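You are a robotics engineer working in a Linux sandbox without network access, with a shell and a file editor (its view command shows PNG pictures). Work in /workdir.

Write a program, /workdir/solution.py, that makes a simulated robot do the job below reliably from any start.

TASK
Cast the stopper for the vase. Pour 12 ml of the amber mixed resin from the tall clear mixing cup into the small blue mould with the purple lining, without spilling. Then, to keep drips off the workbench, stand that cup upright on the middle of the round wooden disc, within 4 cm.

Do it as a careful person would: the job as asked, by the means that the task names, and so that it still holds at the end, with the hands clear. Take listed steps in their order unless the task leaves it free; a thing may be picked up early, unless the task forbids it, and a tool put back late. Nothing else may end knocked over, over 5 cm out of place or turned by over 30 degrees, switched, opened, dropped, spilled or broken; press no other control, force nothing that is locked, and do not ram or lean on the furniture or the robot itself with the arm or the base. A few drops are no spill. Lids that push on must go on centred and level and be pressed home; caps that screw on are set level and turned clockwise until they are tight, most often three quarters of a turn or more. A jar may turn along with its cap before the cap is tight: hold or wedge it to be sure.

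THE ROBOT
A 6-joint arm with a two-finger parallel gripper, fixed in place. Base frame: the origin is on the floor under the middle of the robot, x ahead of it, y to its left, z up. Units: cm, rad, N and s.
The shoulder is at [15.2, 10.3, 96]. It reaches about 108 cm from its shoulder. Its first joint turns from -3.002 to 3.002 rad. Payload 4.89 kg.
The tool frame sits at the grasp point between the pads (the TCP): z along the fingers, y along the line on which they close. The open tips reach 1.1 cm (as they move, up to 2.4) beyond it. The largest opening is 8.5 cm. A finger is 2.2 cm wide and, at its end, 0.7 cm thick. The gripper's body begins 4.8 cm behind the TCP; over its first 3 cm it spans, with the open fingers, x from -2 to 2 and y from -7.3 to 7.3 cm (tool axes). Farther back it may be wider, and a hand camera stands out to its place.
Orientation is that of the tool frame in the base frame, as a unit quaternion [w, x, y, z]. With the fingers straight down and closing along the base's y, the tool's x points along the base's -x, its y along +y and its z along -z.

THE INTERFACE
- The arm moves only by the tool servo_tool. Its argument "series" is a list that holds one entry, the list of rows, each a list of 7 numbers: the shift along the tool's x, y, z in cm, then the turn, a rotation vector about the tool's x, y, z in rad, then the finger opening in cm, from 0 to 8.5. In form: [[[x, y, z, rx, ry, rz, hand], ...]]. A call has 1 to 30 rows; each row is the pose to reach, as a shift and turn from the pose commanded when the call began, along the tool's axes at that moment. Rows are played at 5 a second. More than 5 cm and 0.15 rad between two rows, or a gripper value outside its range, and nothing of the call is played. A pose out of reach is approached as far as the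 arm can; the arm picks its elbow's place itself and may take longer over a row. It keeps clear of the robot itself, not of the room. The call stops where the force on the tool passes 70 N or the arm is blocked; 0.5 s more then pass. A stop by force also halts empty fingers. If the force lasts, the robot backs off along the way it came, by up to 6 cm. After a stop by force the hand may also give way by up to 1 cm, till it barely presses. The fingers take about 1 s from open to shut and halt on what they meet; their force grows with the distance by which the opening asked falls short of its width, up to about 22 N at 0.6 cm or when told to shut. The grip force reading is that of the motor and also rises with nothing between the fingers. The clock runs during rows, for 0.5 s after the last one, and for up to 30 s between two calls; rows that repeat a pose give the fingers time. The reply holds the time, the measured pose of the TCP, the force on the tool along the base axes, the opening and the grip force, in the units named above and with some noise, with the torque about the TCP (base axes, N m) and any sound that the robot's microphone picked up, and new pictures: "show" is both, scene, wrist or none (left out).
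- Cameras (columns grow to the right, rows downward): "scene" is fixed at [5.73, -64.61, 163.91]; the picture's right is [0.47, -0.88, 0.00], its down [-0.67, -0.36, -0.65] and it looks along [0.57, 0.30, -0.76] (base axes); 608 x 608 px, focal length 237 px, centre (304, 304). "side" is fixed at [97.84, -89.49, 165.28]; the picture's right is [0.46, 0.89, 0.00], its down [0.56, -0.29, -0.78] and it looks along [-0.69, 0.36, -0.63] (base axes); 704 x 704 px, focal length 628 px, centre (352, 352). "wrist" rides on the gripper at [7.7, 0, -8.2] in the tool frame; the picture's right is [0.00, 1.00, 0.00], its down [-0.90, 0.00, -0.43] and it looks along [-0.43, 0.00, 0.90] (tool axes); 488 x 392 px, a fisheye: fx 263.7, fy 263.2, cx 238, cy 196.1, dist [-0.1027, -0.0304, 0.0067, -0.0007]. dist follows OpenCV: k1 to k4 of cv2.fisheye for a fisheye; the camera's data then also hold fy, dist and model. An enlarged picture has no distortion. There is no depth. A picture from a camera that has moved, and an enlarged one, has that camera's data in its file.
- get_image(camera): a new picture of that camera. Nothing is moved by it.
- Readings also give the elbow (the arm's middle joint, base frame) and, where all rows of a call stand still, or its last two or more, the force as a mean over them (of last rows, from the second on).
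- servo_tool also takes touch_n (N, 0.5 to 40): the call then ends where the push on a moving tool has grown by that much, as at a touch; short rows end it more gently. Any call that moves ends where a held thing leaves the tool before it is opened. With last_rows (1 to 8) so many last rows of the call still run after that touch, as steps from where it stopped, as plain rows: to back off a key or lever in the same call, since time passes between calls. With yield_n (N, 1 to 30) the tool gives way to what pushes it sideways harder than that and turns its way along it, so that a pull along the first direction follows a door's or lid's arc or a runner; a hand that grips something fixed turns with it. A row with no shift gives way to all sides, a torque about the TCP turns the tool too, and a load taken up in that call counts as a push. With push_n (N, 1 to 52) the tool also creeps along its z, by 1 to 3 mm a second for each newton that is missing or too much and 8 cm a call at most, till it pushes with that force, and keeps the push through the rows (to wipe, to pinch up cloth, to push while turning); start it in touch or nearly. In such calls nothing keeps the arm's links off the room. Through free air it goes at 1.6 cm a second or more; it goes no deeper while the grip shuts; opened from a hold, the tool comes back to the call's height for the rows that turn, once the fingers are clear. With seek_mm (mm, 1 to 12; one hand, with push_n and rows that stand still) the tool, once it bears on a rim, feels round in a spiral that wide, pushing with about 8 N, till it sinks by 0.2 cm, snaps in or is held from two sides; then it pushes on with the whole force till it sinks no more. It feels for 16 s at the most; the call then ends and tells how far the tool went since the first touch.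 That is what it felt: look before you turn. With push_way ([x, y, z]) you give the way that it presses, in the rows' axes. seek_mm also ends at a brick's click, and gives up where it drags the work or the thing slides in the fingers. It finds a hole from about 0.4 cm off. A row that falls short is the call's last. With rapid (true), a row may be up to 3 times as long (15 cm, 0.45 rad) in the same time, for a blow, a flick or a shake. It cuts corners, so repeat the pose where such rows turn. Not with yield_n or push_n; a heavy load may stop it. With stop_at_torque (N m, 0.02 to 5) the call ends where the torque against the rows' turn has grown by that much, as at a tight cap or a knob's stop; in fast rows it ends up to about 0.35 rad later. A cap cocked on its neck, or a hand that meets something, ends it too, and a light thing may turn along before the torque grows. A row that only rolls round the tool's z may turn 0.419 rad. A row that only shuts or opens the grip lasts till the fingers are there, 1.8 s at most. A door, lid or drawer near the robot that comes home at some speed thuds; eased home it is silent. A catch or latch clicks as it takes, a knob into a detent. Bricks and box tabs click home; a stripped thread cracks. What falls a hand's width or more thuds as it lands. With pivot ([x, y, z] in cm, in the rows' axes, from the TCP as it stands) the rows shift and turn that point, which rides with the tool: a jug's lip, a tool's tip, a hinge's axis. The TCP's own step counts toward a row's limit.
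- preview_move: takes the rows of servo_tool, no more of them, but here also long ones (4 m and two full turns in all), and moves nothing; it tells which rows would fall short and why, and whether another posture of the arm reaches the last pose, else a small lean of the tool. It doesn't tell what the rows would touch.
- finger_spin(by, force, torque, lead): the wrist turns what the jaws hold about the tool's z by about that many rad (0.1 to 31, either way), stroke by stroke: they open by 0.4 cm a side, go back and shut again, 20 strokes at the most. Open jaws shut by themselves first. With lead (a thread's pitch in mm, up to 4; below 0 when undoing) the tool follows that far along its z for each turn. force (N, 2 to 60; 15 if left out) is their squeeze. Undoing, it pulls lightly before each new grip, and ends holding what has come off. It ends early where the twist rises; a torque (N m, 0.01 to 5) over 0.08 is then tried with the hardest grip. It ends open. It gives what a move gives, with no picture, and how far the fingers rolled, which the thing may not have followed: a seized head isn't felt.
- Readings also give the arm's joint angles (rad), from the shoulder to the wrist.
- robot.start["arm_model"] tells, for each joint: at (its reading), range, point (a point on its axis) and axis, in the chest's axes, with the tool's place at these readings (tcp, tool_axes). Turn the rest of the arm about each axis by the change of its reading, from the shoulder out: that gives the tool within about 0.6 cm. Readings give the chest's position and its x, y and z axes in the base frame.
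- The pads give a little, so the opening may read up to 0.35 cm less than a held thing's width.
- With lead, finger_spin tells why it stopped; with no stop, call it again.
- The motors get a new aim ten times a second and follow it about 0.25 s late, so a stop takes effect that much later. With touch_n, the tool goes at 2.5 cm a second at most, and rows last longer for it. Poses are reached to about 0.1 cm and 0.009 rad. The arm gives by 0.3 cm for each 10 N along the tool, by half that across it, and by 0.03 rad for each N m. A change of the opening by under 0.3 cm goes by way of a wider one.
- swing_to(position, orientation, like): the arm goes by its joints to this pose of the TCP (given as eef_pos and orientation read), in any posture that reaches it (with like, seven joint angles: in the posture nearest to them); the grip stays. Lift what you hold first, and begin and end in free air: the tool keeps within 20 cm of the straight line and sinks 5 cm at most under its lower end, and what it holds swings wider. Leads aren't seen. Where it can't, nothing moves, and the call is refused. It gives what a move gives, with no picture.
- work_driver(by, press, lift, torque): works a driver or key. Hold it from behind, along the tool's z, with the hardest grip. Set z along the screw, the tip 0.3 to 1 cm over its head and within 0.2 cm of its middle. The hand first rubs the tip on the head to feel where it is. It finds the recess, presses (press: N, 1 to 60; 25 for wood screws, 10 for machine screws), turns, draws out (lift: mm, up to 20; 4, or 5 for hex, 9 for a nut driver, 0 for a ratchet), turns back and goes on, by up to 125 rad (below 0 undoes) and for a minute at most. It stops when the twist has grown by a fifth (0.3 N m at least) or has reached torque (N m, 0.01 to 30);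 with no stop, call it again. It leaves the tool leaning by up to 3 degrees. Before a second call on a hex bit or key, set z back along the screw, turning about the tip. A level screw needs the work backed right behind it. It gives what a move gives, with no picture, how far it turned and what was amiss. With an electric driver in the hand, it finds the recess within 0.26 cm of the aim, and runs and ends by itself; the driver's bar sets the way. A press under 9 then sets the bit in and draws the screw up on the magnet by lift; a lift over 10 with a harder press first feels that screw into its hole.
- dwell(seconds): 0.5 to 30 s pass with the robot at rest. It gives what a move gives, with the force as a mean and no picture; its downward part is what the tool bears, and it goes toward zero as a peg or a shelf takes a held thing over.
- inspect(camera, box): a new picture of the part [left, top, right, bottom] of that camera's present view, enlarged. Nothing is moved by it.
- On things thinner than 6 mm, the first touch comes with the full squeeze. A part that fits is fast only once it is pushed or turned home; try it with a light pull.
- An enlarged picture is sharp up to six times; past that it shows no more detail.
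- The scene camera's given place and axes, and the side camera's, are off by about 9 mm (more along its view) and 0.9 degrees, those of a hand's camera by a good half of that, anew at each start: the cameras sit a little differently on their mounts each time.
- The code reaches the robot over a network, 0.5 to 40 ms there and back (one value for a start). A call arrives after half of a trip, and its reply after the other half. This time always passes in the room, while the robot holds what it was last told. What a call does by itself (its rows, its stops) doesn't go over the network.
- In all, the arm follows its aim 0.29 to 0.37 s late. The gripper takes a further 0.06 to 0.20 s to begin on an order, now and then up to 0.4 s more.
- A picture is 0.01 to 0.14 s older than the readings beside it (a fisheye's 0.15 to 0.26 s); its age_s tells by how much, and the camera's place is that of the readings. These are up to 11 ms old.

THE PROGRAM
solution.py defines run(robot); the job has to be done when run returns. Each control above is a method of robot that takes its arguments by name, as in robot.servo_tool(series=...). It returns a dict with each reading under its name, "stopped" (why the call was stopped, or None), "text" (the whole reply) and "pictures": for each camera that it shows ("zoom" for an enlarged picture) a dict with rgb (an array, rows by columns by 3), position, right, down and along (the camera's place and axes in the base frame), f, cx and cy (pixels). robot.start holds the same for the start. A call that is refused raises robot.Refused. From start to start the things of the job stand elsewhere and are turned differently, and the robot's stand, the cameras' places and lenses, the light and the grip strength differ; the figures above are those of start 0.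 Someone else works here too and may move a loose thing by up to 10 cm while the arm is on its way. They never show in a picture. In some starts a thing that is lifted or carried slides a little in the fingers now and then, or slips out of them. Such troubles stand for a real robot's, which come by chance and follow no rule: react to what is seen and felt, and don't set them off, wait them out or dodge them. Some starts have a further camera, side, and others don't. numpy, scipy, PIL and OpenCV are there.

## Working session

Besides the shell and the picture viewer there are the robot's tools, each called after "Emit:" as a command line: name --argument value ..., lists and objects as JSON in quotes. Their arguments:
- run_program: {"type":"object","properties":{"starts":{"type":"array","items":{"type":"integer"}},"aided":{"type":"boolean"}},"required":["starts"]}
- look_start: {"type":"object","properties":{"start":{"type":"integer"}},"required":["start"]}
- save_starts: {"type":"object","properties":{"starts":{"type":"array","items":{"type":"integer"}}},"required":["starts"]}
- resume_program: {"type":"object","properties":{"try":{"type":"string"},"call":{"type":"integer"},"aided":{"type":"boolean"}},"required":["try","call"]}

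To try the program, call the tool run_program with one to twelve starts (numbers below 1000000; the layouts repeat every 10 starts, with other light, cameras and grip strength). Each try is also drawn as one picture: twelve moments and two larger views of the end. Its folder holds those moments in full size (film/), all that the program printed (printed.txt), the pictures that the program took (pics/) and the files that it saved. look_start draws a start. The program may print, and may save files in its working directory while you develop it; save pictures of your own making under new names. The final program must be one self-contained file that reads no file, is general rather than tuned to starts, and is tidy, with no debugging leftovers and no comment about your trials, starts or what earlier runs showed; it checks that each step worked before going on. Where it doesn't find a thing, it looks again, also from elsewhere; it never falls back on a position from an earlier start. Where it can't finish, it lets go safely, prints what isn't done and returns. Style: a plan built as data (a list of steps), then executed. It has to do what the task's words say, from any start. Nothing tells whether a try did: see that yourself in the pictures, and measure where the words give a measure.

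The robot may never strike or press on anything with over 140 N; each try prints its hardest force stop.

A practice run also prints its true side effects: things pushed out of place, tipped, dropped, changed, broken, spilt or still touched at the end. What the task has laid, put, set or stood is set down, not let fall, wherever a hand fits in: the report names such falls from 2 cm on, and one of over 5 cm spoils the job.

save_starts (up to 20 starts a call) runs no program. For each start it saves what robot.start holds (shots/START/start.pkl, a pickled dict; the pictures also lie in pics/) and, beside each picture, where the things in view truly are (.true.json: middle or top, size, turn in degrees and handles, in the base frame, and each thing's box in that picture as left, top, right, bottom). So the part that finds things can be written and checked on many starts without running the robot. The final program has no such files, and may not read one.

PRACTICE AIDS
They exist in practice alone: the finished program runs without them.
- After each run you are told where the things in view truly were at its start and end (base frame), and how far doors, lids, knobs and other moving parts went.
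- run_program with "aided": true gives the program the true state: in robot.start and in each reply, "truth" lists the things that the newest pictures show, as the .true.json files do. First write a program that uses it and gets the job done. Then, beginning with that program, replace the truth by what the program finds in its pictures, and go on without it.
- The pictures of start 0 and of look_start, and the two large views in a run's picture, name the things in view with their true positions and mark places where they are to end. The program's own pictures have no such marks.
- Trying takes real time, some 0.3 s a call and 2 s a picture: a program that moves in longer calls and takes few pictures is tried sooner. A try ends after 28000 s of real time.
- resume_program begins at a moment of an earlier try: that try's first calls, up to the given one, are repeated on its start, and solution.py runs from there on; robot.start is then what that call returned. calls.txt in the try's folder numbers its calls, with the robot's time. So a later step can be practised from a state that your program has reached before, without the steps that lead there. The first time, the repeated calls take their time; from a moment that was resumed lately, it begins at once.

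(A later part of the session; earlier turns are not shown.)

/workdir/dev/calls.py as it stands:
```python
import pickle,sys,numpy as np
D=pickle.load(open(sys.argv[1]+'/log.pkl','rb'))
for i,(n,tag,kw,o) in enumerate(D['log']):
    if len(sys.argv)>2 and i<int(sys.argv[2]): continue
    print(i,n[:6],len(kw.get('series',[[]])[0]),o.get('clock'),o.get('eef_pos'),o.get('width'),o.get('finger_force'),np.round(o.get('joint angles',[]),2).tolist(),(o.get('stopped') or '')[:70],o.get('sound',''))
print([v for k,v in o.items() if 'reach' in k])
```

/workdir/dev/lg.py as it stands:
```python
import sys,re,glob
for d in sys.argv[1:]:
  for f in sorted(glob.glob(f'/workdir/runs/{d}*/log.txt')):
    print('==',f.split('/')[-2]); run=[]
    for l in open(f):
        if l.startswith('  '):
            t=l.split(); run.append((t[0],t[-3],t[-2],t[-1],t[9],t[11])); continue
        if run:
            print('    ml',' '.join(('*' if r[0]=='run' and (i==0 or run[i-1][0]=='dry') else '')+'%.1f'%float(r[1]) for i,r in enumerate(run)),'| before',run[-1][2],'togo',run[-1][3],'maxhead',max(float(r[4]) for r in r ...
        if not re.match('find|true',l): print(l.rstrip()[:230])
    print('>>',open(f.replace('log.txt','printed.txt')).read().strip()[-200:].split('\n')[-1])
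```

Emit:
run_program --starts '[50,51,52,53,54,55,56,57,58,59]' --aided true

```text
start 50: the program ran to its end; ended at 143 s after 97 calls; force stops 0; side effects: none; picture: runs/016_start50/film.png
truly, at the start (base frame, cm): mixing cup middle [24.9, -56.7, 94.7], turned 121.0 degrees; silicone mould middle [50.3, -39.8, 93.1], turned 0.0 degrees; round table top middle [31.2, -82.6, 90.9], turned 44.0 degrees; bottle cap middle [9.5, -57.4, 101.5], turned 40.0 degrees; bottle cap middle [5.6, -62.8, 101.5], turned 40.0 degrees; hardener bottle middle [9.5, -57.4, 96.0], turned 40.0 degrees; resin bottle middle [5.6, -62.8, 96.0], turned 40.0 degrees; sheathing tape middle [-9.9, -44.8, 93.0], turned 58.0 degrees; screwdriver middle [11.4, -39.9, 91.5], turned -40.0 degrees; masking tape middle [21.7, -37.0, 91.7], turned 10.0 degrees; stirring stick middle [7.0, -77.0, 90.1], turned 0.0 degrees
truly, at the end (base frame, cm): mixing cup middle [31.2, -82.6, 96.5], turned 109.0 degrees; silicone mould middle [50.3, -39.7, 93.1], turned 0.0 degrees; round table top middle [31.2, -82.6, 90.9], turned 44.0 degrees; bottle cap middle [5.6, -62.8, 101.5], turned 40.0 degrees; bottle cap middle [9.5, -57.4, 101.5], turned 40.0 degrees; resin bottle middle [5.6, -62.8, 96.0], turned 40.0 degrees; stirring stick middle [7.0, -77.0, 90.1], turned 0.0 degrees; putty scrap middle [15.0, -62.9, 90.1], turned 0.0 degrees; hardener bottle middle [9.5, -57.4, 96.0], turned 40.0 degrees; putty plug middle [54.5, -77.1, 100.7], turned 0.0 degrees; measuring cup middle [46.4, -57.5, 91.6], turned 20.0 degrees; vase middle [54.5, -77.1, 96.0], turned 0.0 degrees; masking tape middle [21.7, -37.0, 91.7], turned 10.0 degrees
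truly, parts that move: resin box lid turns from 0 (shut) to 170 (open) degrees: 36.5 at the start, 36.5 to 36.5 on the way, 36.5 at the end
Poured 11.8 ml; the cup stands 0.2 cm from the disc's middle.

start 51: the program ran to its end; ended at 144 s after 101 calls; force stops 0; side effects: none; picture: runs/016_start51/film.png
truly, at the start (base frame, cm): mixing cup middle [28.3, -53.0, 94.7], turned -17.0 degrees; silicone mould middle [45.3, -39.8, 93.1], turned 0.0 degrees; round table top middle [24.7, -79.9, 90.9], turned -26.0 degrees; wood splint middle [38.4, -34.3, 90.2], turned 4.0 degrees; crumpled cling film middle [44.8, -39.8, 91.8]; paper towel middle [39.6, -30.6, 89.6], its own corners [[23.3, -38.5, 90.0], [48.6, -46.2, 90.0], [55.9, -22.3, 89.9], [30.8, -19.3, 82.8]], 95% lying open; masking tape middle [16.7, -37.0, 91.7], turned 10.0 degrees; plywood offcut middle [49.1, -41.5, 90.6], turned 4.0 degrees; measuring cup middle [41.4, -57.5, 91.6], turned 20.0 degrees; measuring cup middle [48.2, -56.9, 91.6], turned 150.0 degrees; taped dowel middle [63.2, -36.2, 90.3], turned -97.0 degrees; resin box lid middle [72.9, -42.4, 104.2], turned to 36.5 degrees (shut 0.0, open 170.0); bottle cap middle [4.5, -57.4, 101.5], turned 40.0 degrees
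truly, at the end (base frame, cm): mixing cup middle [24.7, -79.9, 96.5], turned -68.0 degrees; silicone mould middle [45.3, -39.7, 93.1], turned 0.0 degrees; round table top middle [24.7, -79.9, 90.9], turned -26.0 degrees; bottle cap middle [0.6, -62.8, 101.5], turned 40.0 degrees; bottle cap middle [4.5, -57.4, 101.5], turned 40.0 degrees; resin bottle middle [0.6, -62.8, 96.0], turned 40.0 degrees; hardener bottle middle [4.5, -57.4, 96.0], turned 40.0 degrees; stirring stick middle [2.0, -77.0, 90.1], turned 0.0 degrees; measuring cup middle [41.4, -57.5, 91.6], turned 20.0 degrees; putty plug middle [49.5, -77.1, 100.7], turned 0.0 degrees; masking tape middle [16.7, -37.0, 91.7], turned 10.0 degrees; vase middle [49.5, -77.1, 96.0], turned 0.0 degrees; sheathing tape middle [-14.9, -44.8, 93.0], turned 58.0 degrees; screwdriver middle [6.4, -39.9, 91.5], turned -40.0 degrees
truly, parts that move: resin box lid turns from 0 (shut) to 170 (open) degrees: 36.5 at the start, 36.5 to 36.5 on the way, 36.5 at the end
Trouble with 'pick up the cup': the fingers met something on their way round the cup
Poured 11.7 ml; the cup stands 0.2 cm from the disc's middle.

start 52: the program ran to its end; ended at 135 s after 96 calls; force stops 0; side effects: none; picture: runs/016_start52/film.png
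truly, at the start (base frame, cm): mixing cup middle [73.1, 29.3, 94.7], turned -40.0 degrees; silicone mould middle [44.8, 45.3, 93.1], turned 90.0 degrees; round table top middle [98.7, 12.0, 90.9], turned 144.0 degrees; masking tape middle [42.0, 16.7, 91.7], turned 100.0 degrees; bottle cap middle [62.4, 4.5, 101.5], turned 130.0 degrees; wood splint middle [39.3, 38.4, 90.2], turned 94.0 degrees; paper towel middle [35.6, 39.6, 89.6], its own corners [[43.5, 23.3, 90.0], [51.2, 48.6, 90.0], [27.3, 55.9, 89.9], [24.3, 30.8, 82.8]], 95% lying open; screwdriver middle [44.9, 6.4, 91.5], turned 50.0 degrees; crumpled cling film middle [44.8, 44.8, 91.8]; hardener bottle middle [62.4, 4.5, 96.0], turned 130.0 degrees; bottle cap middle [67.8, 0.6, 101.5], turned 130.0 degrees; measuring cup middle [62.5, 41.4, 91.6], turned 110.0 degrees; plywood offcut middle [46.5, 49.1, 90.6], turned 94.0 degrees; resin bottle middle [67.8, 0.6, 96.0], turned 130.0 degrees; measuring cup middle [61.9, 48.2, 91.6], turned -120.0 degrees
truly, at the end (base frame, cm): mixing cup middle [98.7, 12.0, 96.5], turned -67.0 degrees; silicone mould middle [44.7, 45.3, 93.1], turned 90.0 degrees; round table top middle [98.7, 12.0, 90.9], turned 143.0 degrees; stirring stick middle [82.0, 2.0, 90.1], turned 90.0 degrees; bottle cap middle [67.8, 0.6, 101.5], turned 130.0 degrees; resin bottle middle [67.8, 0.6, 96.0], turned 130.0 degrees; bottle cap middle [62.4, 4.5, 101.5], turned 130.0 degrees; hardener bottle middle [62.4, 4.5, 96.0], turned 130.0 degrees; mixing cup middle [92.0, -29.0, 94.7], turned 130.0 degrees
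truly, parts that move: resin box lid turns from 0 (shut) to 170 (open) degrees: 36.5 at the start, 36.5 to 36.5 on the way, 36.5 at the end
Poured 11.4 ml; the cup stands 0.2 cm from the disc's middle.

start 53: the program ran to its end; ended at 176 s after 134 calls; force stops 0; side effects: none; picture: runs/016_start53/film.png
truly, at the start (base frame, cm): mixing cup middle [25.5, -59.0, 94.7], turned -7.0 degrees; silicone mould middle [45.3, -39.8, 93.1], turned 0.0 degrees; round table top middle [25.7, -88.4, 90.9], turned 123.0 degrees; resin box lid middle [72.9, -42.4, 104.2], turned to 36.5 degrees (shut 0.0, open 170.0); crumpled cling film middle [44.8, -39.8, 91.8]; paper towel middle [39.6, -30.6, 89.6], its own corners [[23.3, -38.5, 90.0], [48.6, -46.2, 90.0], [55.9, -22.3, 89.9], [30.8, -19.3, 82.8]], 95% lying open; wood splint middle [38.4, -34.3, 90.2], turned 4.0 degrees; plywood offcut middle [49.1, -41.5, 90.6], turned 4.0 degrees; taped dowel middle [63.2, -36.2, 90.3], turned -97.0 degrees; resin box middle [72.9, -42.3, 96.3], turned -30.0 degrees; measuring cup middle [48.2, -56.9, 91.6], turned 150.0 degrees
truly, at the end (base frame, cm): mixing cup middle [25.7, -88.4, 96.5], turned -7.0 degrees; silicone mould middle [45.3, -39.7, 93.1], turned 0.0 degrees; round table top middle [25.7, -88.4, 90.9], turned 123.0 degrees; bottle cap middle [0.6, -62.8, 101.5], turned 40.0 degrees; stirring stick middle [2.0, -77.0, 90.1], turned 0.0 degrees; bottle cap middle [4.5, -57.4, 101.5], turned 40.0 degrees; resin bottle middle [0.6, -62.8, 96.0], turned 40.0 degrees; putty scrap middle [10.0, -62.9, 90.1], turned 0.0 degrees; hardener bottle middle [4.5, -57.4, 96.0], turned 40.0 degrees; putty plug middle [49.5, -77.1, 100.7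], turned 0.0 degrees; vase middle [49.5, -77.1, 96.0], turned 0.0 degrees; measuring cup middle [41.4, -57.5, 91.6], turned 20.0 degrees
truly, parts that move: resin box lid turns from 0 (shut) to 170 (open) degrees: 36.5 at the start, 36.5 to 36.5 on the way, 36.5 at the end
Poured 11.5 ml; the cup stands 0.1 cm from the disc's middle.

start 54: the program ran to its end; ended at 213 s after 171 calls; force stops 0; side effects: none; picture: runs/016_start54/film.png
truly, at the start (base frame, cm): mixing cup middle [21.7, -59.2, 94.7], turned -106.0 degrees; silicone mould middle [45.3, -39.8, 93.1], turned 0.0 degrees; round table top middle [26.9, -80.5, 90.9], turned -54.0 degrees; bottle cap middle [4.5, -57.4, 101.5], turned 40.0 degrees; masking tape middle [16.7, -37.0, 91.7], turned 10.0 degrees; hardener bottle middle [4.5, -57.4, 96.0], turned 40.0 degrees; bottle cap middle [0.6, -62.8, 101.5], turned 40.0 degrees; wood splint middle [38.4, -34.3, 90.2], turned 4.0 degrees; measuring cup middle [41.4, -57.5, 91.6], turned 20.0 degrees; crumpled cling film middle [44.8, -39.8, 91.8]; putty scrap middle [10.0, -62.9, 90.1], turned 0.0 degrees; screwdriver middle [6.4, -39.9, 91.5], turned -40.0 degrees; resin bottle middle [0.6, -62.8, 96.0], turned 40.0 degrees; paper towel middle [39.6, -30.6, 89.6], its own corners [[23.3, -38.5, 90.0], [48.6, -46.2, 90.0], [55.9, -22.3, 89.9], [30.8, -19.3, 82.8]], 95% lying open; plywood offcut middle [49.1, -41.5, 90.6], turned 4.0 degrees; measuring cup middle [48.2, -56.9, 91.6], turned 150.0 degrees
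truly, at the end (base frame, cm): mixing cup middle [26.8, -80.5, 96.5], turned -143.0 degrees; silicone mould middle [45.3, -39.7, 93.1], turned 0.0 degrees; round table top middle [26.9, -80.5, 90.9], turned -54.0 degrees; bottle cap middle [4.5, -57.4, 101.5], turned 40.0 degrees; bottle cap middle [0.6, -62.8, 101.5], turned 40.0 degrees; hardener bottle middle [4.5, -57.4, 96.0], turned 40.0 degrees; resin bottle middle [0.6, -62.8, 96.0], turned 40.0 degrees; putty scrap middle [10.0, -62.9, 90.1], turned 0.0 degrees; stirring stick middle [2.0, -77.0, 90.1], turned 0.0 degrees; measuring cup middle [41.4, -57.5, 91.6], turned 20.0 degrees; putty plug middle [49.5, -77.1, 100.7], turned 0.0 degrees; vase middle [49.5, -77.1, 96.0], turned 0.0 degrees; masking tape middle [16.7, -37.0, 91.7], turned 10.0 degrees; measuring cup middle [48.2, -56.9, 91.6], turned 150.0 degrees; screwdriver middle [6.4, -39.9, 91.5], turned -40.0 degrees
truly, parts that move: resin box lid turns from 0 (shut) to 170 (open) degrees: 36.5 at the start, 36.5 to 36.5 on the way, 36.5 at the end
Poured 11.6 ml; the cup stands 0.2 cm from the disc's middle.

start 55: the program ran to its end; ended at 184 s after 140 calls; force stops 0; side effects: none; picture: runs/016_start55/film.png
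truly, at the start (base frame, cm): mixing cup middle [64.1, 28.1, 94.7], turned -117.0 degrees; silicone mould middle [44.8, 45.3, 93.1], turned 90.0 degrees; round table top middle [95.2, 10.7, 90.9], turned -172.0 degrees; masking tape middle [42.0, 16.7, 91.7], turned 100.0 degrees; wood splint middle [39.3, 38.4, 90.2], turned 94.0 degrees; bottle cap middle [62.4, 4.5, 101.5], turned 130.0 degrees; crumpled cling film middle [44.8, 44.8, 91.8]; paper towel middle [35.6, 39.6, 89.6], its own corners [[43.5, 23.3, 90.0], [51.2, 48.6, 90.0], [27.3, 55.9, 89.9], [24.3, 30.8, 82.8]], 95% lying open; measuring cup middle [62.5, 41.4, 91.6], turned 110.0 degrees; hardener bottle middle [62.4, 4.5, 96.0], turned 130.0 degrees; plywood offcut middle [46.5, 49.1, 90.6], turned 94.0 degrees; screwdriver middle [44.9, 6.4, 91.5], turned 50.0 degrees; bottle cap middle [67.8, 0.6, 101.5], turned 130.0 degrees; measuring cup middle [61.9, 48.2, 91.6], turned -120.0 degrees; resin bottle middle [67.8, 0.6, 96.0], turned 130.0 degrees
truly, at the end (base frame, cm): mixing cup middle [95.2, 10.7, 96.5], turned -166.0 degrees; silicone mould middle [44.7, 45.3, 93.1], turned 90.0 degrees; round table top middle [95.2, 10.7, 90.9], turned -172.0 degrees; bottle cap middle [67.8, 0.6, 101.5], turned 130.0 degrees; stirring stick middle [82.0, 2.0, 90.1], turned 90.0 degrees; resin bottle middle [67.8, 0.6, 96.0], turned 130.0 degrees; bottle cap middle [62.4, 4.5, 101.5], turned 130.0 degrees; hardener bottle middle [62.4, 4.5, 96.0], turned 130.0 degrees; mixing cup middle [92.0, -29.0, 94.7], turned 130.0 degrees; sheathing tape middle [49.8, -14.9, 93.0], turned 148.0 degrees
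truly, parts that move: resin box lid turns from 0 (shut) to 170 (open) degrees: 36.5 at the start, 36.5 to 36.5 on the way, 36.5 at the end
Poured 12.5 ml; the cup stands 0.2 cm from the disc's middle.

start 56: the program ran to its end; ended at 140 s after 96 calls; force stops 0; side effects: none; picture: runs/016_start56/film.png
truly, at the start (base frame, cm): mixing cup middle [33.5, -54.1, 94.7], turned 103.0 degrees; silicone mould middle [50.3, -39.8, 93.1], turned 0.0 degrees; round table top middle [29.8, -81.6, 90.9], turned 54.0 degrees; bottle cap middle [9.5, -57.4, 101.5], turned 40.0 degrees; bottle cap middle [5.6, -62.8, 101.5], turned 40.0 degrees; hardener bottle middle [9.5, -57.4, 96.0], turned 40.0 degrees; resin bottle middle [5.6, -62.8, 96.0], turned 40.0 degrees; sheathing tape middle [-9.9, -44.8, 93.0], turned 58.0 degrees; screwdriver middle [11.4, -39.9, 91.5], turned -40.0 degrees; masking tape middle [21.7, -37.0, 91.7], turned 10.0 degrees; putty scrap middle [15.0, -62.9, 90.1], turned 0.0 degrees; stirring stick middle [7.0, -77.0, 90.1], turned 0.0 degrees
truly, at the end (base frame, cm): mixing cup middle [29.8, -81.5, 96.5], turned 72.0 degrees; silicone mould middle [50.3, -39.7, 93.1], turned 0.0 degrees; round table top middle [29.8, -81.6, 90.9], turned 54.0 degrees; bottle cap middle [5.6, -62.8, 101.5], turned 40.0 degrees; bottle cap middle [9.5, -57.4, 101.5], turned 40.0 degrees; resin bottle middle [5.6, -62.8, 96.0], turned 40.0 degrees; hardener bottle middle [9.5, -57.4, 96.0], turned 40.0 degrees; putty scrap middle [15.0, -62.9, 90.1], turned 0.0 degrees; stirring stick middle [7.0, -77.0, 90.1], turned 0.0 degrees; putty plug middle [54.5, -77.1, 100.7], turned 0.0 degrees; measuring cup middle [46.4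, -57.5, 91.6], turned 20.0 degrees; vase middle [54.5, -77.1, 96.0], turned 0.0 degrees; masking tape middle [21.7, -37.0, 91.7], turned 10.0 degrees
truly, parts that move: resin box lid turns from 0 (shut) to 170 (open) degrees: 36.5 at the start, 36.5 to 36.5 on the way, 36.5 at the end
Poured 11.5 ml; the cup stands 0.2 cm from the disc's middle.

start 57: the program ran to its end; ended at 200 s after 160 calls; force stops 0; side effects: none; picture: runs/016_start57/film.png
truly, at the start (base frame, cm): mixing cup middle [29.9, -53.4, 94.7], turned 103.0 degrees; silicone mould middle [45.3, -39.8, 93.1], turned 0.0 degrees; round table top middle [26.8, -83.1, 90.9], turned 144.0 degrees; bottle cap middle [4.5, -57.4, 101.5], turned 40.0 degrees; bottle cap middle [0.6, -62.8, 101.5], turned 40.0 degrees; hardener bottle middle [4.5, -57.4, 96.0], turned 40.0 degrees; resin bottle middle [0.6, -62.8, 96.0], turned 40.0 degrees; screwdriver middle [6.4, -39.9, 91.5], turned -40.0 degrees; masking tape middle [16.7, -37.0, 91.7], turned 10.0 degrees; putty scrap middle [10.0, -62.9, 90.1], turned 0.0 degrees; sheathing tape middle [-14.9, -44.8, 93.0], turned 58.0 degrees; stirring stick middle [2.0, -77.0, 90.1], turned 0.0 degrees; wood splint middle [38.4, -34.3, 90.2], turned 4.0 degrees
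truly, at the end (base frame, cm): mixing cup middle [26.8, -83.0, 96.5], turned 52.0 degrees; silicone mould middle [45.3, -39.7, 93.1], turned 0.0 degrees; round table top middle [26.8, -83.1, 90.9], turned 144.0 degrees; bottle cap middle [0.6, -62.8, 101.5], turned 40.0 degrees; bottle cap middle [4.5, -57.4, 101.5], turned 40.0 degrees; resin bottle middle [0.6, -62.8, 96.0], turned 40.0 degrees; putty scrap middle [10.0, -62.9, 90.1], turned 0.0 degrees; stirring stick middle [2.0, -77.0, 90.1], turned 0.0 degrees; hardener bottle middle [4.5, -57.4, 96.0], turned 40.0 degrees; putty plug middle [49.5, -77.1, 100.7], turned 0.0 degrees; measuring cup middle [41.4, -57.5, 91.6], turned 20.0 degrees; vase middle [49.5, -77.1, 96.0], turned 0.0 degrees; measuring cup middle [48.2, -56.9, 91.6], turned 150.0 degrees; masking tape middle [16.7, -37.0, 91.7], turned 10.0 degrees
truly, parts that move: resin box lid turns from 0 (shut) to 170 (open) degrees: 36.5 at the start, 36.5 to 36.5 on the way, 36.5 at the end
Poured 11.3 ml; the cup stands 0.1 cm from the disc's middle.

start 58: the program ran to its end; ended at 148 s after 102 calls; force stops 0; side effects: none; picture: runs/016_start58/film.png
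truly, at the start (base frame, cm): mixing cup middle [71.0, 25.6, 94.7], turned 41.0 degrees; silicone mould middle [44.7, 45.4, 93.1], turned 90.0 degrees; round table top middle [99.9, 14.6, 90.9], turned 12.0 degrees; bottle cap middle [62.4, 4.6, 101.5], turned 130.0 degrees; bottle cap middle [67.8, 0.7, 101.5], turned 130.0 degrees; sheathing tape middle [49.8, -14.9, 93.0], turned 148.0 degrees; hardener bottle middle [62.4, 4.6, 96.0], turned 130.0 degrees; screwdriver middle [44.9, 6.4, 91.5], turned 50.0 degrees; resin bottle middle [67.8, 0.7, 96.0], turned 130.0 degrees; masking tape middle [42.0, 16.8, 91.7], turned 100.0 degrees
truly, at the end (base frame, cm): mixing cup middle [99.8, 14.6, 96.5], turned 18.0 degrees; silicone mould middle [44.7, 45.4, 93.1], turned 90.0 degrees; round table top middle [99.9, 14.6, 90.9], turned 12.0 degrees; stirring stick middle [82.0, 2.0, 90.1], turned 90.0 degrees; bottle cap middle [67.8, 0.7, 101.5], turned 130.0 degrees; resin bottle middle [67.8, 0.7, 96.0], turned 130.0 degrees; bottle cap middle [62.4, 4.6, 101.5], turned 130.0 degrees; hardener bottle middle [62.4, 4.6, 96.0], turned 130.0 degrees; mixing cup middle [92.0, -29.0, 94.7], turned 130.0 degrees
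truly, parts that move: resin box lid turns from 0 (shut) to 170 (open) degrees: 36.5 at the start, 36.5 to 36.5 on the way, 36.5 at the end
Poured 12.2 ml; the cup stands 0.2 cm from the disc's middle.

start 59: the program ran to its end; ended at 144 s after 104 calls; force stops 0; side effects: none; picture: runs/016_start59/film.png
truly, at the start (base frame, cm): mixing cup middle [24.1, -56.1, 94.7], turned -9.0 degrees; silicone mould middle [40.3, -39.8, 93.1], turned 0.0 degrees; round table top middle [20.1, -89.1, 90.9], turned -87.0 degrees; bottle cap middle [-0.5, -57.4, 101.5], turned 40.0 degrees; bottle cap middle [-4.4, -62.8, 101.5], turned 40.0 degrees; hardener bottle middle [-0.5, -57.4, 96.0], turned 40.0 degrees; resin bottle middle [-4.4, -62.8, 96.0], turned 40.0 degrees; sheathing tape middle [-19.9, -44.8, 93.0], turned 58.0 degrees; screwdriver middle [1.4, -39.9, 91.5], turned -40.0 degrees; stirring stick middle [-3.0, -77.0, 90.1], turned 0.0 degrees; masking tape middle [11.7, -37.0, 91.7], turned 10.0 degrees
truly, at the end (base frame, cm): mixing cup middle [20.1, -89.1, 96.5], turned -48.0 degrees; silicone mould middle [40.3, -39.7, 93.1], turned 0.0 degrees; round table top middle [20.1, -89.1, 90.9], turned -87.0 degrees; bottle cap middle [-4.4, -62.8, 101.5], turned 40.0 degrees; bottle cap middle [-0.5, -57.4, 101.5], turned 40.0 degrees; stirring stick middle [-3.0, -77.0, 90.1], turned 0.0 degrees; resin bottle middle [-4.4, -62.8, 96.0], turned 40.0 degrees; hardener bottle middle [-0.5, -57.4, 96.0], turned 40.0 degrees; putty plug middle [44.5, -77.1, 100.7], turned 0.0 degrees; vase middle [44.5, -77.1, 96.0], turned 0.0 degrees; measuring cup middle [36.4, -57.5, 91.6], turned 20.0 degrees
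truly, parts that move: resin box lid turns from 0 (shut) to 170 (open) degrees: 36.5 at the start, 36.5 to 36.5 on the way, 36.5 at the end
Poured 12.1 ml; the cup stands 0.1 cm from the disc's middle.
```

```bash
cd /workdir && python3 dev/lg.py 016 | grep -v -E '^(pick|touch|stand|pour)' | cut -c1-420; python3 dev/calls.py runs/016_start51 | head -26 | cut -c1-260
```

```text
== 016_start50
gauge #23 54.0 6.8 tilt 50.60 V 40.48 head -2.246 arm 50.51 [ 1.9   0.11 -1.78] 0.0 [ 50.36 -39.83  95.06]
    ml 37.4 38.0 37.9 37.6 37.4 37.3 37.4 36.7 36.5 *36.8 37.1 36.5 35.6 34.9 34.7 33.5 32.4 31.5 30.4 30.1 29.0 28.9 27.8 27.4 25.9 25.6 25.5 | before 37.08 togo -0.04 maxhead 0.174 arm 75.68
gauge #81 105.2 6.8 tilt 50.47 V 28.66 head -2.662 arm 50.88 [ 1.88  0.08 -1.77] 11.81 [ 50.35 -39.83  95.04]
>> Poured 11.8 ml; the cup stands 0.2 cm from the disc's middle.
== 016_start51
TROUBLE #12 34.2 8.54 tilt 0.07 V 36.80 head -7.863 arm -0.10 [ 28.34 -53.1   99.32] the fingers met something on their way round the cup
gauge #27 58.9 6.76 tilt 49.87 V 39.68 head -2.364 arm 50.73 [ 2.24  0.22 -1.94] 0.0 [ 45.41 -39.88  94.96]
    ml 37.2 37.0 37.2 37.6 36.6 36.2 37.0 *36.1 35.9 36.2 36.1 34.6 34.5 33.0 32.9 31.8 31.7 31.2 29.9 28.2 27.0 26.5 25.9 25.7 26.0 24.6 24.9 24.3 | before 36.79 togo -0.43 maxhead 0.202 arm 80.90
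gauge #87 110.5 6.73 tilt 51.36 V 27.95 head -2.573 arm 56.28 [ 2.33  0.22 -2.02] 11.73 [ 45.41 -39.89  94.81]
>> Poured 11.7 ml; the cup stands 0.2 cm from the disc's middle.
== 016_start52
gauge #22 49.4 6.75 tilt 50.90 V 40.09 head -2.220 arm 50.16 [ 1.91  0.15 -1.9 ] 0.0 [44.89 45.42 94.91]
    ml 36.6 36.7 36.6 36.8 36.9 36.9 37.0 *36.1 36.7 36.5 35.6 34.9 34.3 34.0 33.5 32.1 31.2 30.6 30.3 29.1 27.0 26.4 26.6 25.7 25.3 25.2 25.1 25.1 23.9 | before 36.83 togo -0.38 maxhead 0.213 arm 75.92
gauge #84 102.3 6.75 tilt 51.65 V 28.67 head -2.510 arm 51.32 [ 1.87  0.15 -1.89] 11.43 [44.9  45.42 94.85]
>> Poured 11.4 ml; the cup stands 0.2 cm from the disc's middle.
== 016_start53
gauge #23 52.8 6.79 tilt 50.52 V 40.14 head -2.267 arm 50.65 [ 1.95  0.24 -1.86] 0.0 [ 45.38 -39.96  94.84]
    ml 35.2 35.2 35.0 35.0 34.9 34.7 34.9 34.6 33.9 *34.2 34.8 34.1 34.0 33.9 33.5 32.8 31.5 30.1 29.5 27.9 28.1 26.4 26.2 25.4 24.7 24.3 23.1 23.0 22.3 | before 34.69 togo -0.49 maxhead 0.162 arm 77.91
gauge #85 106.2 6.7 tilt 50.37 V 29.11 head -2.658 arm 52.70 [ 2.38  0.28 -1.69] 11.03 [ 45.37 -39.95  94.75]
    ml 25.2 25.1 25.6 25.3 25.4 25.1 24.9 *25.3 24.6 24.8 25.1 24.5 24.2 23.6 | before 25.29 togo -0.46 maxhead 0.132 arm 77.81
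gauge #117 136.9 6.7 tilt 50.79 V 28.67 head -2.621 arm 53.29 [ 2.39  0.26 -1.69] 11.47 [ 45.34 -39.94  94.62]
>> Poured 11.5 ml; the cup stands 0.1 cm from the disc's middle.
== 016_start54
gauge #23 54.2 6.85 tilt 50.71 V 39.88 head -2.251 arm 49.94 [ 1.91  0.12 -1.94] 0.0 [ 45.33 -39.85  94.88]
    ml 37.1 36.4 37.1 37.5 37.3 37.1 37.1 *37.4 36.7 36.1 36.1 35.2 35.7 35.4 34.6 33.6 33.2 33.3 31.7 30.3 29.4 29.0 28.9 27.9 27.9 27.2 27.5 26.3 25.4 25.2 | before 37.23 togo -0.18 maxhead 0.23 arm 75.87
gauge #87 111.0 6.85 tilt 49.71 V 29.34 head -2.735 arm 49.82 [ 1.89  0.13 -1.94] 10.55 [ 45.33 -39.85  94.85]
    ml 24.5 24.5 24.2 24.2 24.3 24.5 24.3 24.0 24.5 *24.4 24.3 24.4 24.2 24.4 24.4 23.3 22.9 | before 24.37 togo -0.02 maxhead 0.126 arm 75.90
gauge #125 147.5 6.79 tilt 47.88 V 29.05 head -2.984 arm 50.75 [ 2.07  0.1  -1.92] 10.83 [ 45.31 -39.85  94.77]
    ml 22.9 22.9 22.5 23.2 22.6 22.4 22.5 22.6 22.4 22.7 22.7 *22.6 23.2 22.2 | before 22.61 togo 1.13 maxhead 0.156 arm 79.70
gauge #159 182.6 6.6 tilt 50.33 V 28.33 head -2.693 arm 54.31 [ 2.52  0.09 -1.75] 11.56 [ 45.3  -39.86  94.71]
>> Poured 11.6 ml; the cup stands 0.2 cm from the disc's middle.
== 016_start55
gauge #22 50.1 6.79 tilt 50.20 V 40.25 head -2.304 arm 49.83 [ 1.96  0.1  -1.89] 0.0 [44.81 45.38 94.91]
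    ml 37.6 37.3 36.9 37.5 37.4 37.2 36.6 37.6 37.4 *36.6 36.1 36.7 36.5 35.7 34.8 33.6 32.8 31.7 31.4 30.4 29.8 29.1 28.8 28.2 26.3 26.2 25.6 | before 37.28 togo -0.08 maxhead 0.203 arm 75.69
gauge #80 102.2 6.79 tilt 51.60 V 29.18 head -2.497 arm 51.83 [ 1.89  0.12 -1.87] 11.07 [44.81 45.36 94.78]
    ml 25.1 25.3 25.4 25.4 25.2 25.2 25.3 24.6 24.3 25.1 24.6 *24.6 24.8 24.3 24.6 24.0 24.1 24.1 23.4 23.2 | before 24.62 togo -0.21 maxhead 0.154 arm 76.36
gauge #124 144.0 6.79 tilt 50.55 V 27.75 head -2.686 arm 51.03 [ 1.97  0.12 -1.86] 12.5 [44.81 45.34 94.61]
>> Poured 12.5 ml; the cup stands 0.2 cm from the disc's middle.
== 016_start56
gauge #22 51.1 6.76 tilt 50.19 V 40.12 head -2.309 arm 50.07 [ 1.98  0.1  -1.9 ] 0.0 [ 50.44 -39.83  94.92]
    ml 36.0 36.3 36.1 36.1 35.8 36.8 *36.0 35.6 35.5 35.7 35.2 34.3 34.0 32.7 32.0 32.0 31.4 30.6 29.4 28.6 27.2 26.6 25.1 25.1 24.9 24.2 23.6 | before 36.09 togo -0.2 maxhead 0.223 arm 76.18
gauge #80 102.2 6.76 tilt 50.95 V 28.60 head -2.602 arm 51.19 [ 1.97  0.08 -1.91] 11.52 [ 50.42 -39.82  94.85]
>> Poured 11.5 ml; the cup stands 0.2 cm from the disc's middle.
== 016_start57
gauge #22 49.3 6.78 tilt 50.25 V 39.92 head -2.308 arm 50.40 [ 1.94  0.13 -1.97] 0.0 [ 45.34 -39.85  95.  ]
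    ml 37.2 37.8 37.7 37.6 36.5 37.5 37.1 *37.5 36.4 36.2 36.0 35.8 35.5 34.8 34.2 33.2 33.0 32.3 31.3 30.7 29.4 28.4 27.1 27.0 26.0 25.3 | before 37.45 togo -0.27 maxhead 0.21 arm 76.16
gauge #78 99.0 6.78 tilt 50.25 V 29.19 head -2.671 arm 50.98 [ 1.94  0.16 -1.98] 10.73 [ 45.33 -39.87  94.86]
    ml 25.0 24.9 25.0 25.0 25.8 25.8 25.5 24.5 24.7 *25.4 25.1 24.3 24.5 24.4 | before 25.42 togo -0.05 maxhead 0.115 arm 76.63
gauge #110 130.2 6.78 tilt 51.07 V 29.05 head -2.570 arm 52.35 [ 1.88  0.16 -1.91] 10.86 [ 45.32 -39.87  94.8 ]
    ml 24.6 24.5 23.8 24.2 24.0 24.1 24.4 24.4 *24.5 23.9 24.2 23.7 24.6 22.8 23.3 | before 24.33 togo -0.14 maxhead 0.123 arm 76.83
gauge #144 162.7 6.78 tilt 50.88 V 28.64 head -2.610 arm 52.35 [ 1.92  0.14 -1.94] 11.28 [ 45.31 -39.87  94.77]
>> Poured 11.3 ml; the cup stands 0.1 cm from the disc's middle.
== 016_start58
gauge #22 50.9 6.76 tilt 50.42 V 40.18 head -2.277 arm 50.32 [ 1.95  0.   -1.82] 0.0 [44.71 45.34 94.94]
    ml 36.4 36.1 36.4 36.4 37.1 37.2 36.5 36.4 36.0 36.0 36.2 *35.0 35.6 35.8 34.4 32.9 32.6 31.4 31.6 29.2 27.9 26.9 26.7 26.2 25.7 24.9 25.2 24.1 24.5 23.8 | before 36.09 togo -0.05 maxhead 0.199 arm 76.06
gauge #86 108.5 6.76 tilt 50.70 V 28.00 head -2.656 arm 50.98 [ 1.96  0.02 -1.82] 12.18 [44.7  45.34 94.9 ]
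>> Poured 12.2 ml; the cup stands 0.2 cm from the disc's middle.
== 016_start59
gauge #22 50.9 6.8 tilt 50.60 V 39.85 head -2.265 arm 50.51 [ 1.84  0.12 -1.84] 0.0 [ 40.46 -39.79  94.95]
    ml 37.5 37.4 36.7 37.2 37.3 37.2 *37.4 35.8 36.6 36.5 36.6 36.0 34.7 34.3 34.0 31.7 30.6 29.5 29.7 28.4 28.2 27.7 27.4 27.3 27.2 27.1 27.1 26.4 26.0 25.6 25.6 25.2 23.9 | before 37.24 togo -0.85 maxhead 0.207 arm 76.95
gauge #92 112.0 6.8 tilt 50.42 V 27.79 head -2.701 arm 50.86 [ 1.86  0.13 -1.83] 12.06 [ 40.45 -39.81  94.85]
>> Poured 12.1 ml; the cup stands 0.1 cm from the disc's middle.
0 start 0 0.0 [34.79, -32.22, 123.21] 8.54 0.1 [-1.16, -0.16, 0.0, 1.49, 1.33, 1.57, -1.16]  
1 previe 10 None None None None []  
2 servo_ 23 7.9 [35.66, -41.76, 123.79] 8.54 0.1 [-1.27, 0.14, 0.0, 1.14, 1.08, 1.47, 0.46]  
3 servo_ 23 13.1 [34.68, -51.88, 124.39] 8.54 0.0 [-1.46, 0.04, 0.0, 1.37, 1.61, 1.18, 2.05]  
4 previe 10 None None None None []  
5 servo_ 16 17.7 [42.3, -42.97, 109.15] 8.54 0.0 [-1.22, 0.16, 0.0, 1.52, 1.57, 1.33, 1.12]  
6 previe 10 None None None None []  
7 servo_ 12 20.8 [23.96, -57.09, 112.7] 8.54 0.0 [-1.55, 0.26, 0.0, 1.29, 1.44, 1.44, 0.84]  
8 previe 10 None None None None []  
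9 servo_ 12 24.1 [28.52, -52.36, 108.91] 8.54 0.1 [-1.71, 0.17, 0.0, 1.62, 1.46, 0.85, 1.08]  
10 previe 2 None None None None []  
11 servo_ 8 30.9 [28.29, -53.14, 102.12] 8.54 0.1 [-1.71, 0.23, 0.0, 1.72, 1.62, 0.85, 1.08]  
12 servo_ 7 34.2 [28.41, -53.08, 96.44] 8.54 0.1 [-1.71, 0.3, 0.0, 1.8, 1.75, 0.85, 1.08] stopped in row 7: the force on the tool changed by as much as was aske 
13 servo_ 11 37.0 [28.48, -53.11, 108.99] 8.54 0.1 [-1.7, 0.19, 0.0, 1.6, 1.44, 0.85, 1.08]  
14 previe 2 None None None None []  
15 get_im 0 None None None None []  
16 servo_ 8 39.5 [28.23, -53.2, 102.05] 8.54 0.0 [-1.71, 0.24, 0.0, 1.72, 1.61, 0.85, 1.07]  
17 servo_ 7 43.1 [28.4, -53.09, 96.5] 8.54 0.1 [-1.71, 0.29, 0.0, 1.81, 1.77, 0.84, 1.09]  
18 servo_ 3 44.6 [28.27, -53.08, 96.53] 8.54 0.0 [-1.71, 0.29, 0.0, 1.8, 1.76, 0.86, 1.08]  
19 servo_ 3 46.4 [28.25, -53.08, 96.6] 6.81 10.0 [-1.71, 0.29, 0.0, 1.8, 1.76, 0.86, 1.08]  
20 servo_ 4 48.1 [28.31, -53.09, 97.65] 6.81 9.1 [-1.71, 0.28, 0.0, 1.79, 1.73, 0.84, 1.08]  
21 servo_ 11 51.2 [28.25, -53.1, 111.47] 6.81 9.4 [-1.71, 0.18, 0.0, 1.55, 1.38, 0.85, 1.08]  
22 previe 5 None None None None []  
23 previe 1 None None None None []  
24 servo_ 18 55.8 [40.43, -39.56, 111.79] 6.81 10.2 [-1.11, 0.04, 0.0, 1.58, 1.62, 1.58, 1.94]  
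25 previe 5 None None None None []  
```

```bash
cd /workdir && python3 - <<'E'
import pickle, glob, numpy as np
L=pickle.load(open('runs/016_start51/log.pkl','rb'))['log']
for i in (9,11,12,13,16,17,18,19): print(i,L[i][3]['contact_force'],L[i][3]['moment'],L[i][3]['eef_pos'])
print(L[12][3]['text'][:900])
for d in sorted(glob.glob('runs/01[456]*')):
    L=pickle.load(open(d+'/log.pkl','rb'))['log']
    for i,(n,_,kw,o) in enumerate(L):
        if kw.get('touch_n')==4.0:
            j=max(k for k in range(i) if L[k][0]=='servo_tool')
            print(d,L[j][3]['contact_force'],o['contact_force'],L[i+1][3].get('contact_force'),o['eef_pos'][2],L[j][3]['moment'],o['moment'])
E
```

```text
9 [-0.7, -0.1, 0.0] [0.01, -0.02, 0.0] [28.52, -52.36, 108.91]
11 [0.4, 0.2, 0.1] [-0.02, -0.01, -0.01] [28.29, -53.14, 102.12]
12 [0.2, -0.4, 0.0] [0.01, 0.0, 0.01] [28.41, -53.08, 96.44]
13 [0.0, 0.4, -0.5] [0.03, 0.01, 0.01] [28.48, -53.11, 108.99]
16 [0.8, 0.2, -0.3] [-0.01, -0.01, -0.01] [28.23, -53.2, 102.05]
17 [0.3, -0.4, 0.0] [0.05, 0.0, -0.03] [28.4, -53.09, 96.5]
18 [0.1, 0.1, 0.3] [-0.03, 0.03, 0.01] [28.27, -53.08, 96.53]
19 [-0.4, 0.4, 3.0] [0.01, 0.02, 0.01] [28.25, -53.08, 96.6]
clock: 34.2
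eef_pos: [28.41, -53.08, 96.44]
orientation: [-0.045, 0.918, 0.104, 0.381]
contact_force: [0.2, -0.4, 0.0]
mean force: [-0.35, -0.67, 0.71]
moment: [0.01, 0.0, 0.01]
width: 8.54
finger_force: 0.1
joint angles: [-1.707, 0.297, 0.0, 1.801, 1.752, 0.848, 1.077]
elbow: [4.95, -12.54, 136.71]
joints allow a turn about the tool's z of: [1.92, -4.014]
chest position: [-0.0, -0.01, 96.01]
chest axes: [[1.0, 0.0, 0.0], [0.0, 1.0, 0.0], [0.0, 0.0, 1.0]]
stopped in row 7: the force on the tool changed by as much as was asked; the commanded pose now lies on the row's line, as far along as the tool got
runs/014_start30 [0.5, 0.3, -0.3] [0.4, -0.4, 0.4] [0.5, -0.2, -0.8] 96.52 [0.0, 0.03, -0.03] [0.01, 0.0, 0.01]
runs/014_start31 [-1.0, 0.4, -0.6] [-0.4, 0.0, -0.4] [0.6, 0.1, 0.7] 96.49 [0.02, -0.03, -0.01] [-0.03, 0.03, -0.01]
runs/014_start32 [0.9, -1.1, -0.9] [-0.1, -0.4, 0.7] [0.6, 0.9, -0.2] 96.51 [-0.02, 0.0, -0.02] [0.02, -0.02, 0.01]
runs/014_start33 [0.5, 0.2, 0.1] [-0.3, 0.6, 1.1] [0.2, -0.1, -0.3] 96.59 [-0.02, 0.01, 0.01] [0.01, 0.01, -0.01]
runs/014_start35 [0.0, -0.2, -0.5] [-0.6, -0.3, 0.4] [-0.3, 0.6, 0.0] 96.52 [0.02, 0.01, -0.01] [0.02, 0.02, 0.01]
runs/014_start36 [-0.1, 0.0, 0.3] [0.1, 0.5, -0.1] [0.3, -0.9, -0.4] 96.6 [0.04, 0.02, 0.01] [-0.01, -0.01, -0.02]
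runs/014_start37 [-0.1, 0.1, -0.2] [0.2, 0.9, 0.0] [-0.1, 0.7, 0.1] 96.49 [0.01, 0.0, 0.03] [0.0, 0.0, 0.03]
runs/014_start38 [1.0, -0.5, 0.9] [0.7, -0.2, -0.1] [0.4, -0.8, 0.5] 96.39 [-0.04, -0.02, 0.02] [-0.02, 0.01, 0.0]
runs/015_start34 [-0.2, -0.5, 0.3] [-1.0, 0.2, 1.5] [-0.4, -0.5, 0.1] 96.38 [-0.03, 0.01, 0.02] [-0.03, 0.03, 0.0]
runs/015_start39 [-0.6, 0.5, -0.7] [0.1, -0.3, 0.6] [0.7, 0.0, -0.6] 96.44 [-0.01, 0.0, -0.01] [-0.02, -0.01, 0.02]
runs/015_start40 [0.0, -0.3, 0.2] [-0.7, 0.5, -0.1] [-0.2, 0.7, 0.4] 96.51 [0.02, -0.03, -0.04] [0.01, 0.0, 0.03]
runs/015_start41 [0.3, 0.3, 0.7] [0.3, 0.4, -0.5] [0.5, 0.7, 0.0] 96.61 [-0.01, -0.03, -0.01] [-0.02, 0.02, 0.01]
runs/015_start42 [-0.3, -0.3, -0.2] [-0.9, 0.5, -1.1] [-1.3, -0.2, 0.1] 96.59 [-0.02, 0.01, -0.02] [0.01, 0.01, 0.0]
runs/015_start43 [0.0, -0.5, 0.3] [0.5, -1.0, -0.3] [0.1, 0.2, 0.7] 96.49 [0.01, 0.0, -0.03] [0.02, -0.02, -0.01]
runs/015_start44 [-0.4, -0.7, 0.4] [-0.5, 0.5, 0.4] [-0.1, 0.0, 0.5] 96.56 [0.01, -0.01, 0.04] [0.01, -0.03, -0.01]
runs/015_start45 [-0.2, -0.6, 0.7] [0.6, -0.3, 0.5] [0.0, -0.2, -0.1] 96.57 [-0.01, -0.03, 0.02] [0.0, 0.01, 0.02]
runs/015_start46 [0.1, -0.4, -0.1] [-0.5, -0.4, 0.2] [-0.3, -1.4, 0.8] 96.48 [0.0, -0.01, -0.03] [-0.01, 0.0, 0.01]
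runs/015_start47 [0.2, 0.3, 0.7] [1.1, 0.3, 0.1] [0.0, 0.4, 0.2] 96.61 [-0.01, -0.01, -0.02] [-0.01, 0.02, 0.02]
runs/015_start48 [0.0, 0.0, -0.1] [0.3, -0.4, -0.7] [0.4, -1.2, 1.0] 96.55 [0.0, 0.02, -0.05] [0.0, -0.02, 0.01]
runs/015_start49 [0.3, 0.1, -0.5] [0.4, 0.4, 0.2] [0.0, 0.5, 0.5] 96.53 [0.04, 0.02, 0.01] [0.02, -0.01, 0.0]
runs/016_start50 [-0.1, 0.5, 0.0] [0.3, 0.5, -0.7] [0.3, 0.2, -0.7] 96.57 [-0.04, 0.04, -0.03] [0.01, 0.0, -0.02]
runs/016_start51 [0.4, 0.2, 0.1] [0.2, -0.4, 0.0] [0.0, 0.4, -0.5] 96.44 [-0.02, -0.01, -0.01] [0.01, 0.0, 0.01]
runs/016_start51 [0.8, 0.2, -0.3] [0.3, -0.4, 0.0] [0.1, 0.1, 0.3] 96.5 [-0.01, -0.01, -0.01] [0.05, 0.0, -0.03]
runs/016_start52 [-0.2, 0.4, 0.7] [-0.2, 0.1, -0.1] [-0.6, -0.3, 0.5] 96.59 [-0.02, 0.02, 0.02] [0.0, 0.0, 0.0]
runs/016_start53 [0.1, -1.0, 0.4] [-0.7, 0.2, 0.2] [0.4, 0.6, 0.0] 96.64 [0.01, 0.0, -0.03] [0.0, -0.02, 0.0]
runs/016_start54 [-0.1, 0.4, -0.5] [0.1, 0.7, 0.1] [0.1, 0.1, 0.6] 96.58 [-0.01, 0.02, -0.02] [0.02, -0.02, 0.0]
runs/016_start55 [0.1, 0.0, -1.0] [-0.1, 1.1, 0.3] [-0.7, -0.1, 0.7] 96.49 [-0.04, -0.04, 0.02] [-0.01, 0.01, 0.0]
runs/016_start56 [0.2, -0.4, -0.1] [-0.3, 0.8, -1.3] [0.2, 0.0, 0.1] 96.5 [0.01, -0.03, 0.0] [-0.03, 0.04, -0.03]
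runs/016_start57 [1.1, -0.7, -0.9] [0.3, 0.4, 0.4] [-0.6, -0.3, 0.0] 96.47 [0.01, -0.01, -0.02] [-0.01, -0.02, 0.01]
runs/016_start58 [0.4, -0.1, 0.0] [0.7, -0.4, 0.3] [-0.2, -0.4, -0.6] 96.5 [0.02, -0.02, 0.0] [0.01, 0.0, -0.01]
runs/016_start59 [-0.3, -0.5, 0.0] [-0.9, -1.1, 0.4] [-0.7, -0.3, -0.4] 96.57 [0.01, 0.02, -0.03] [-0.01, 0.0, 0.01]
```

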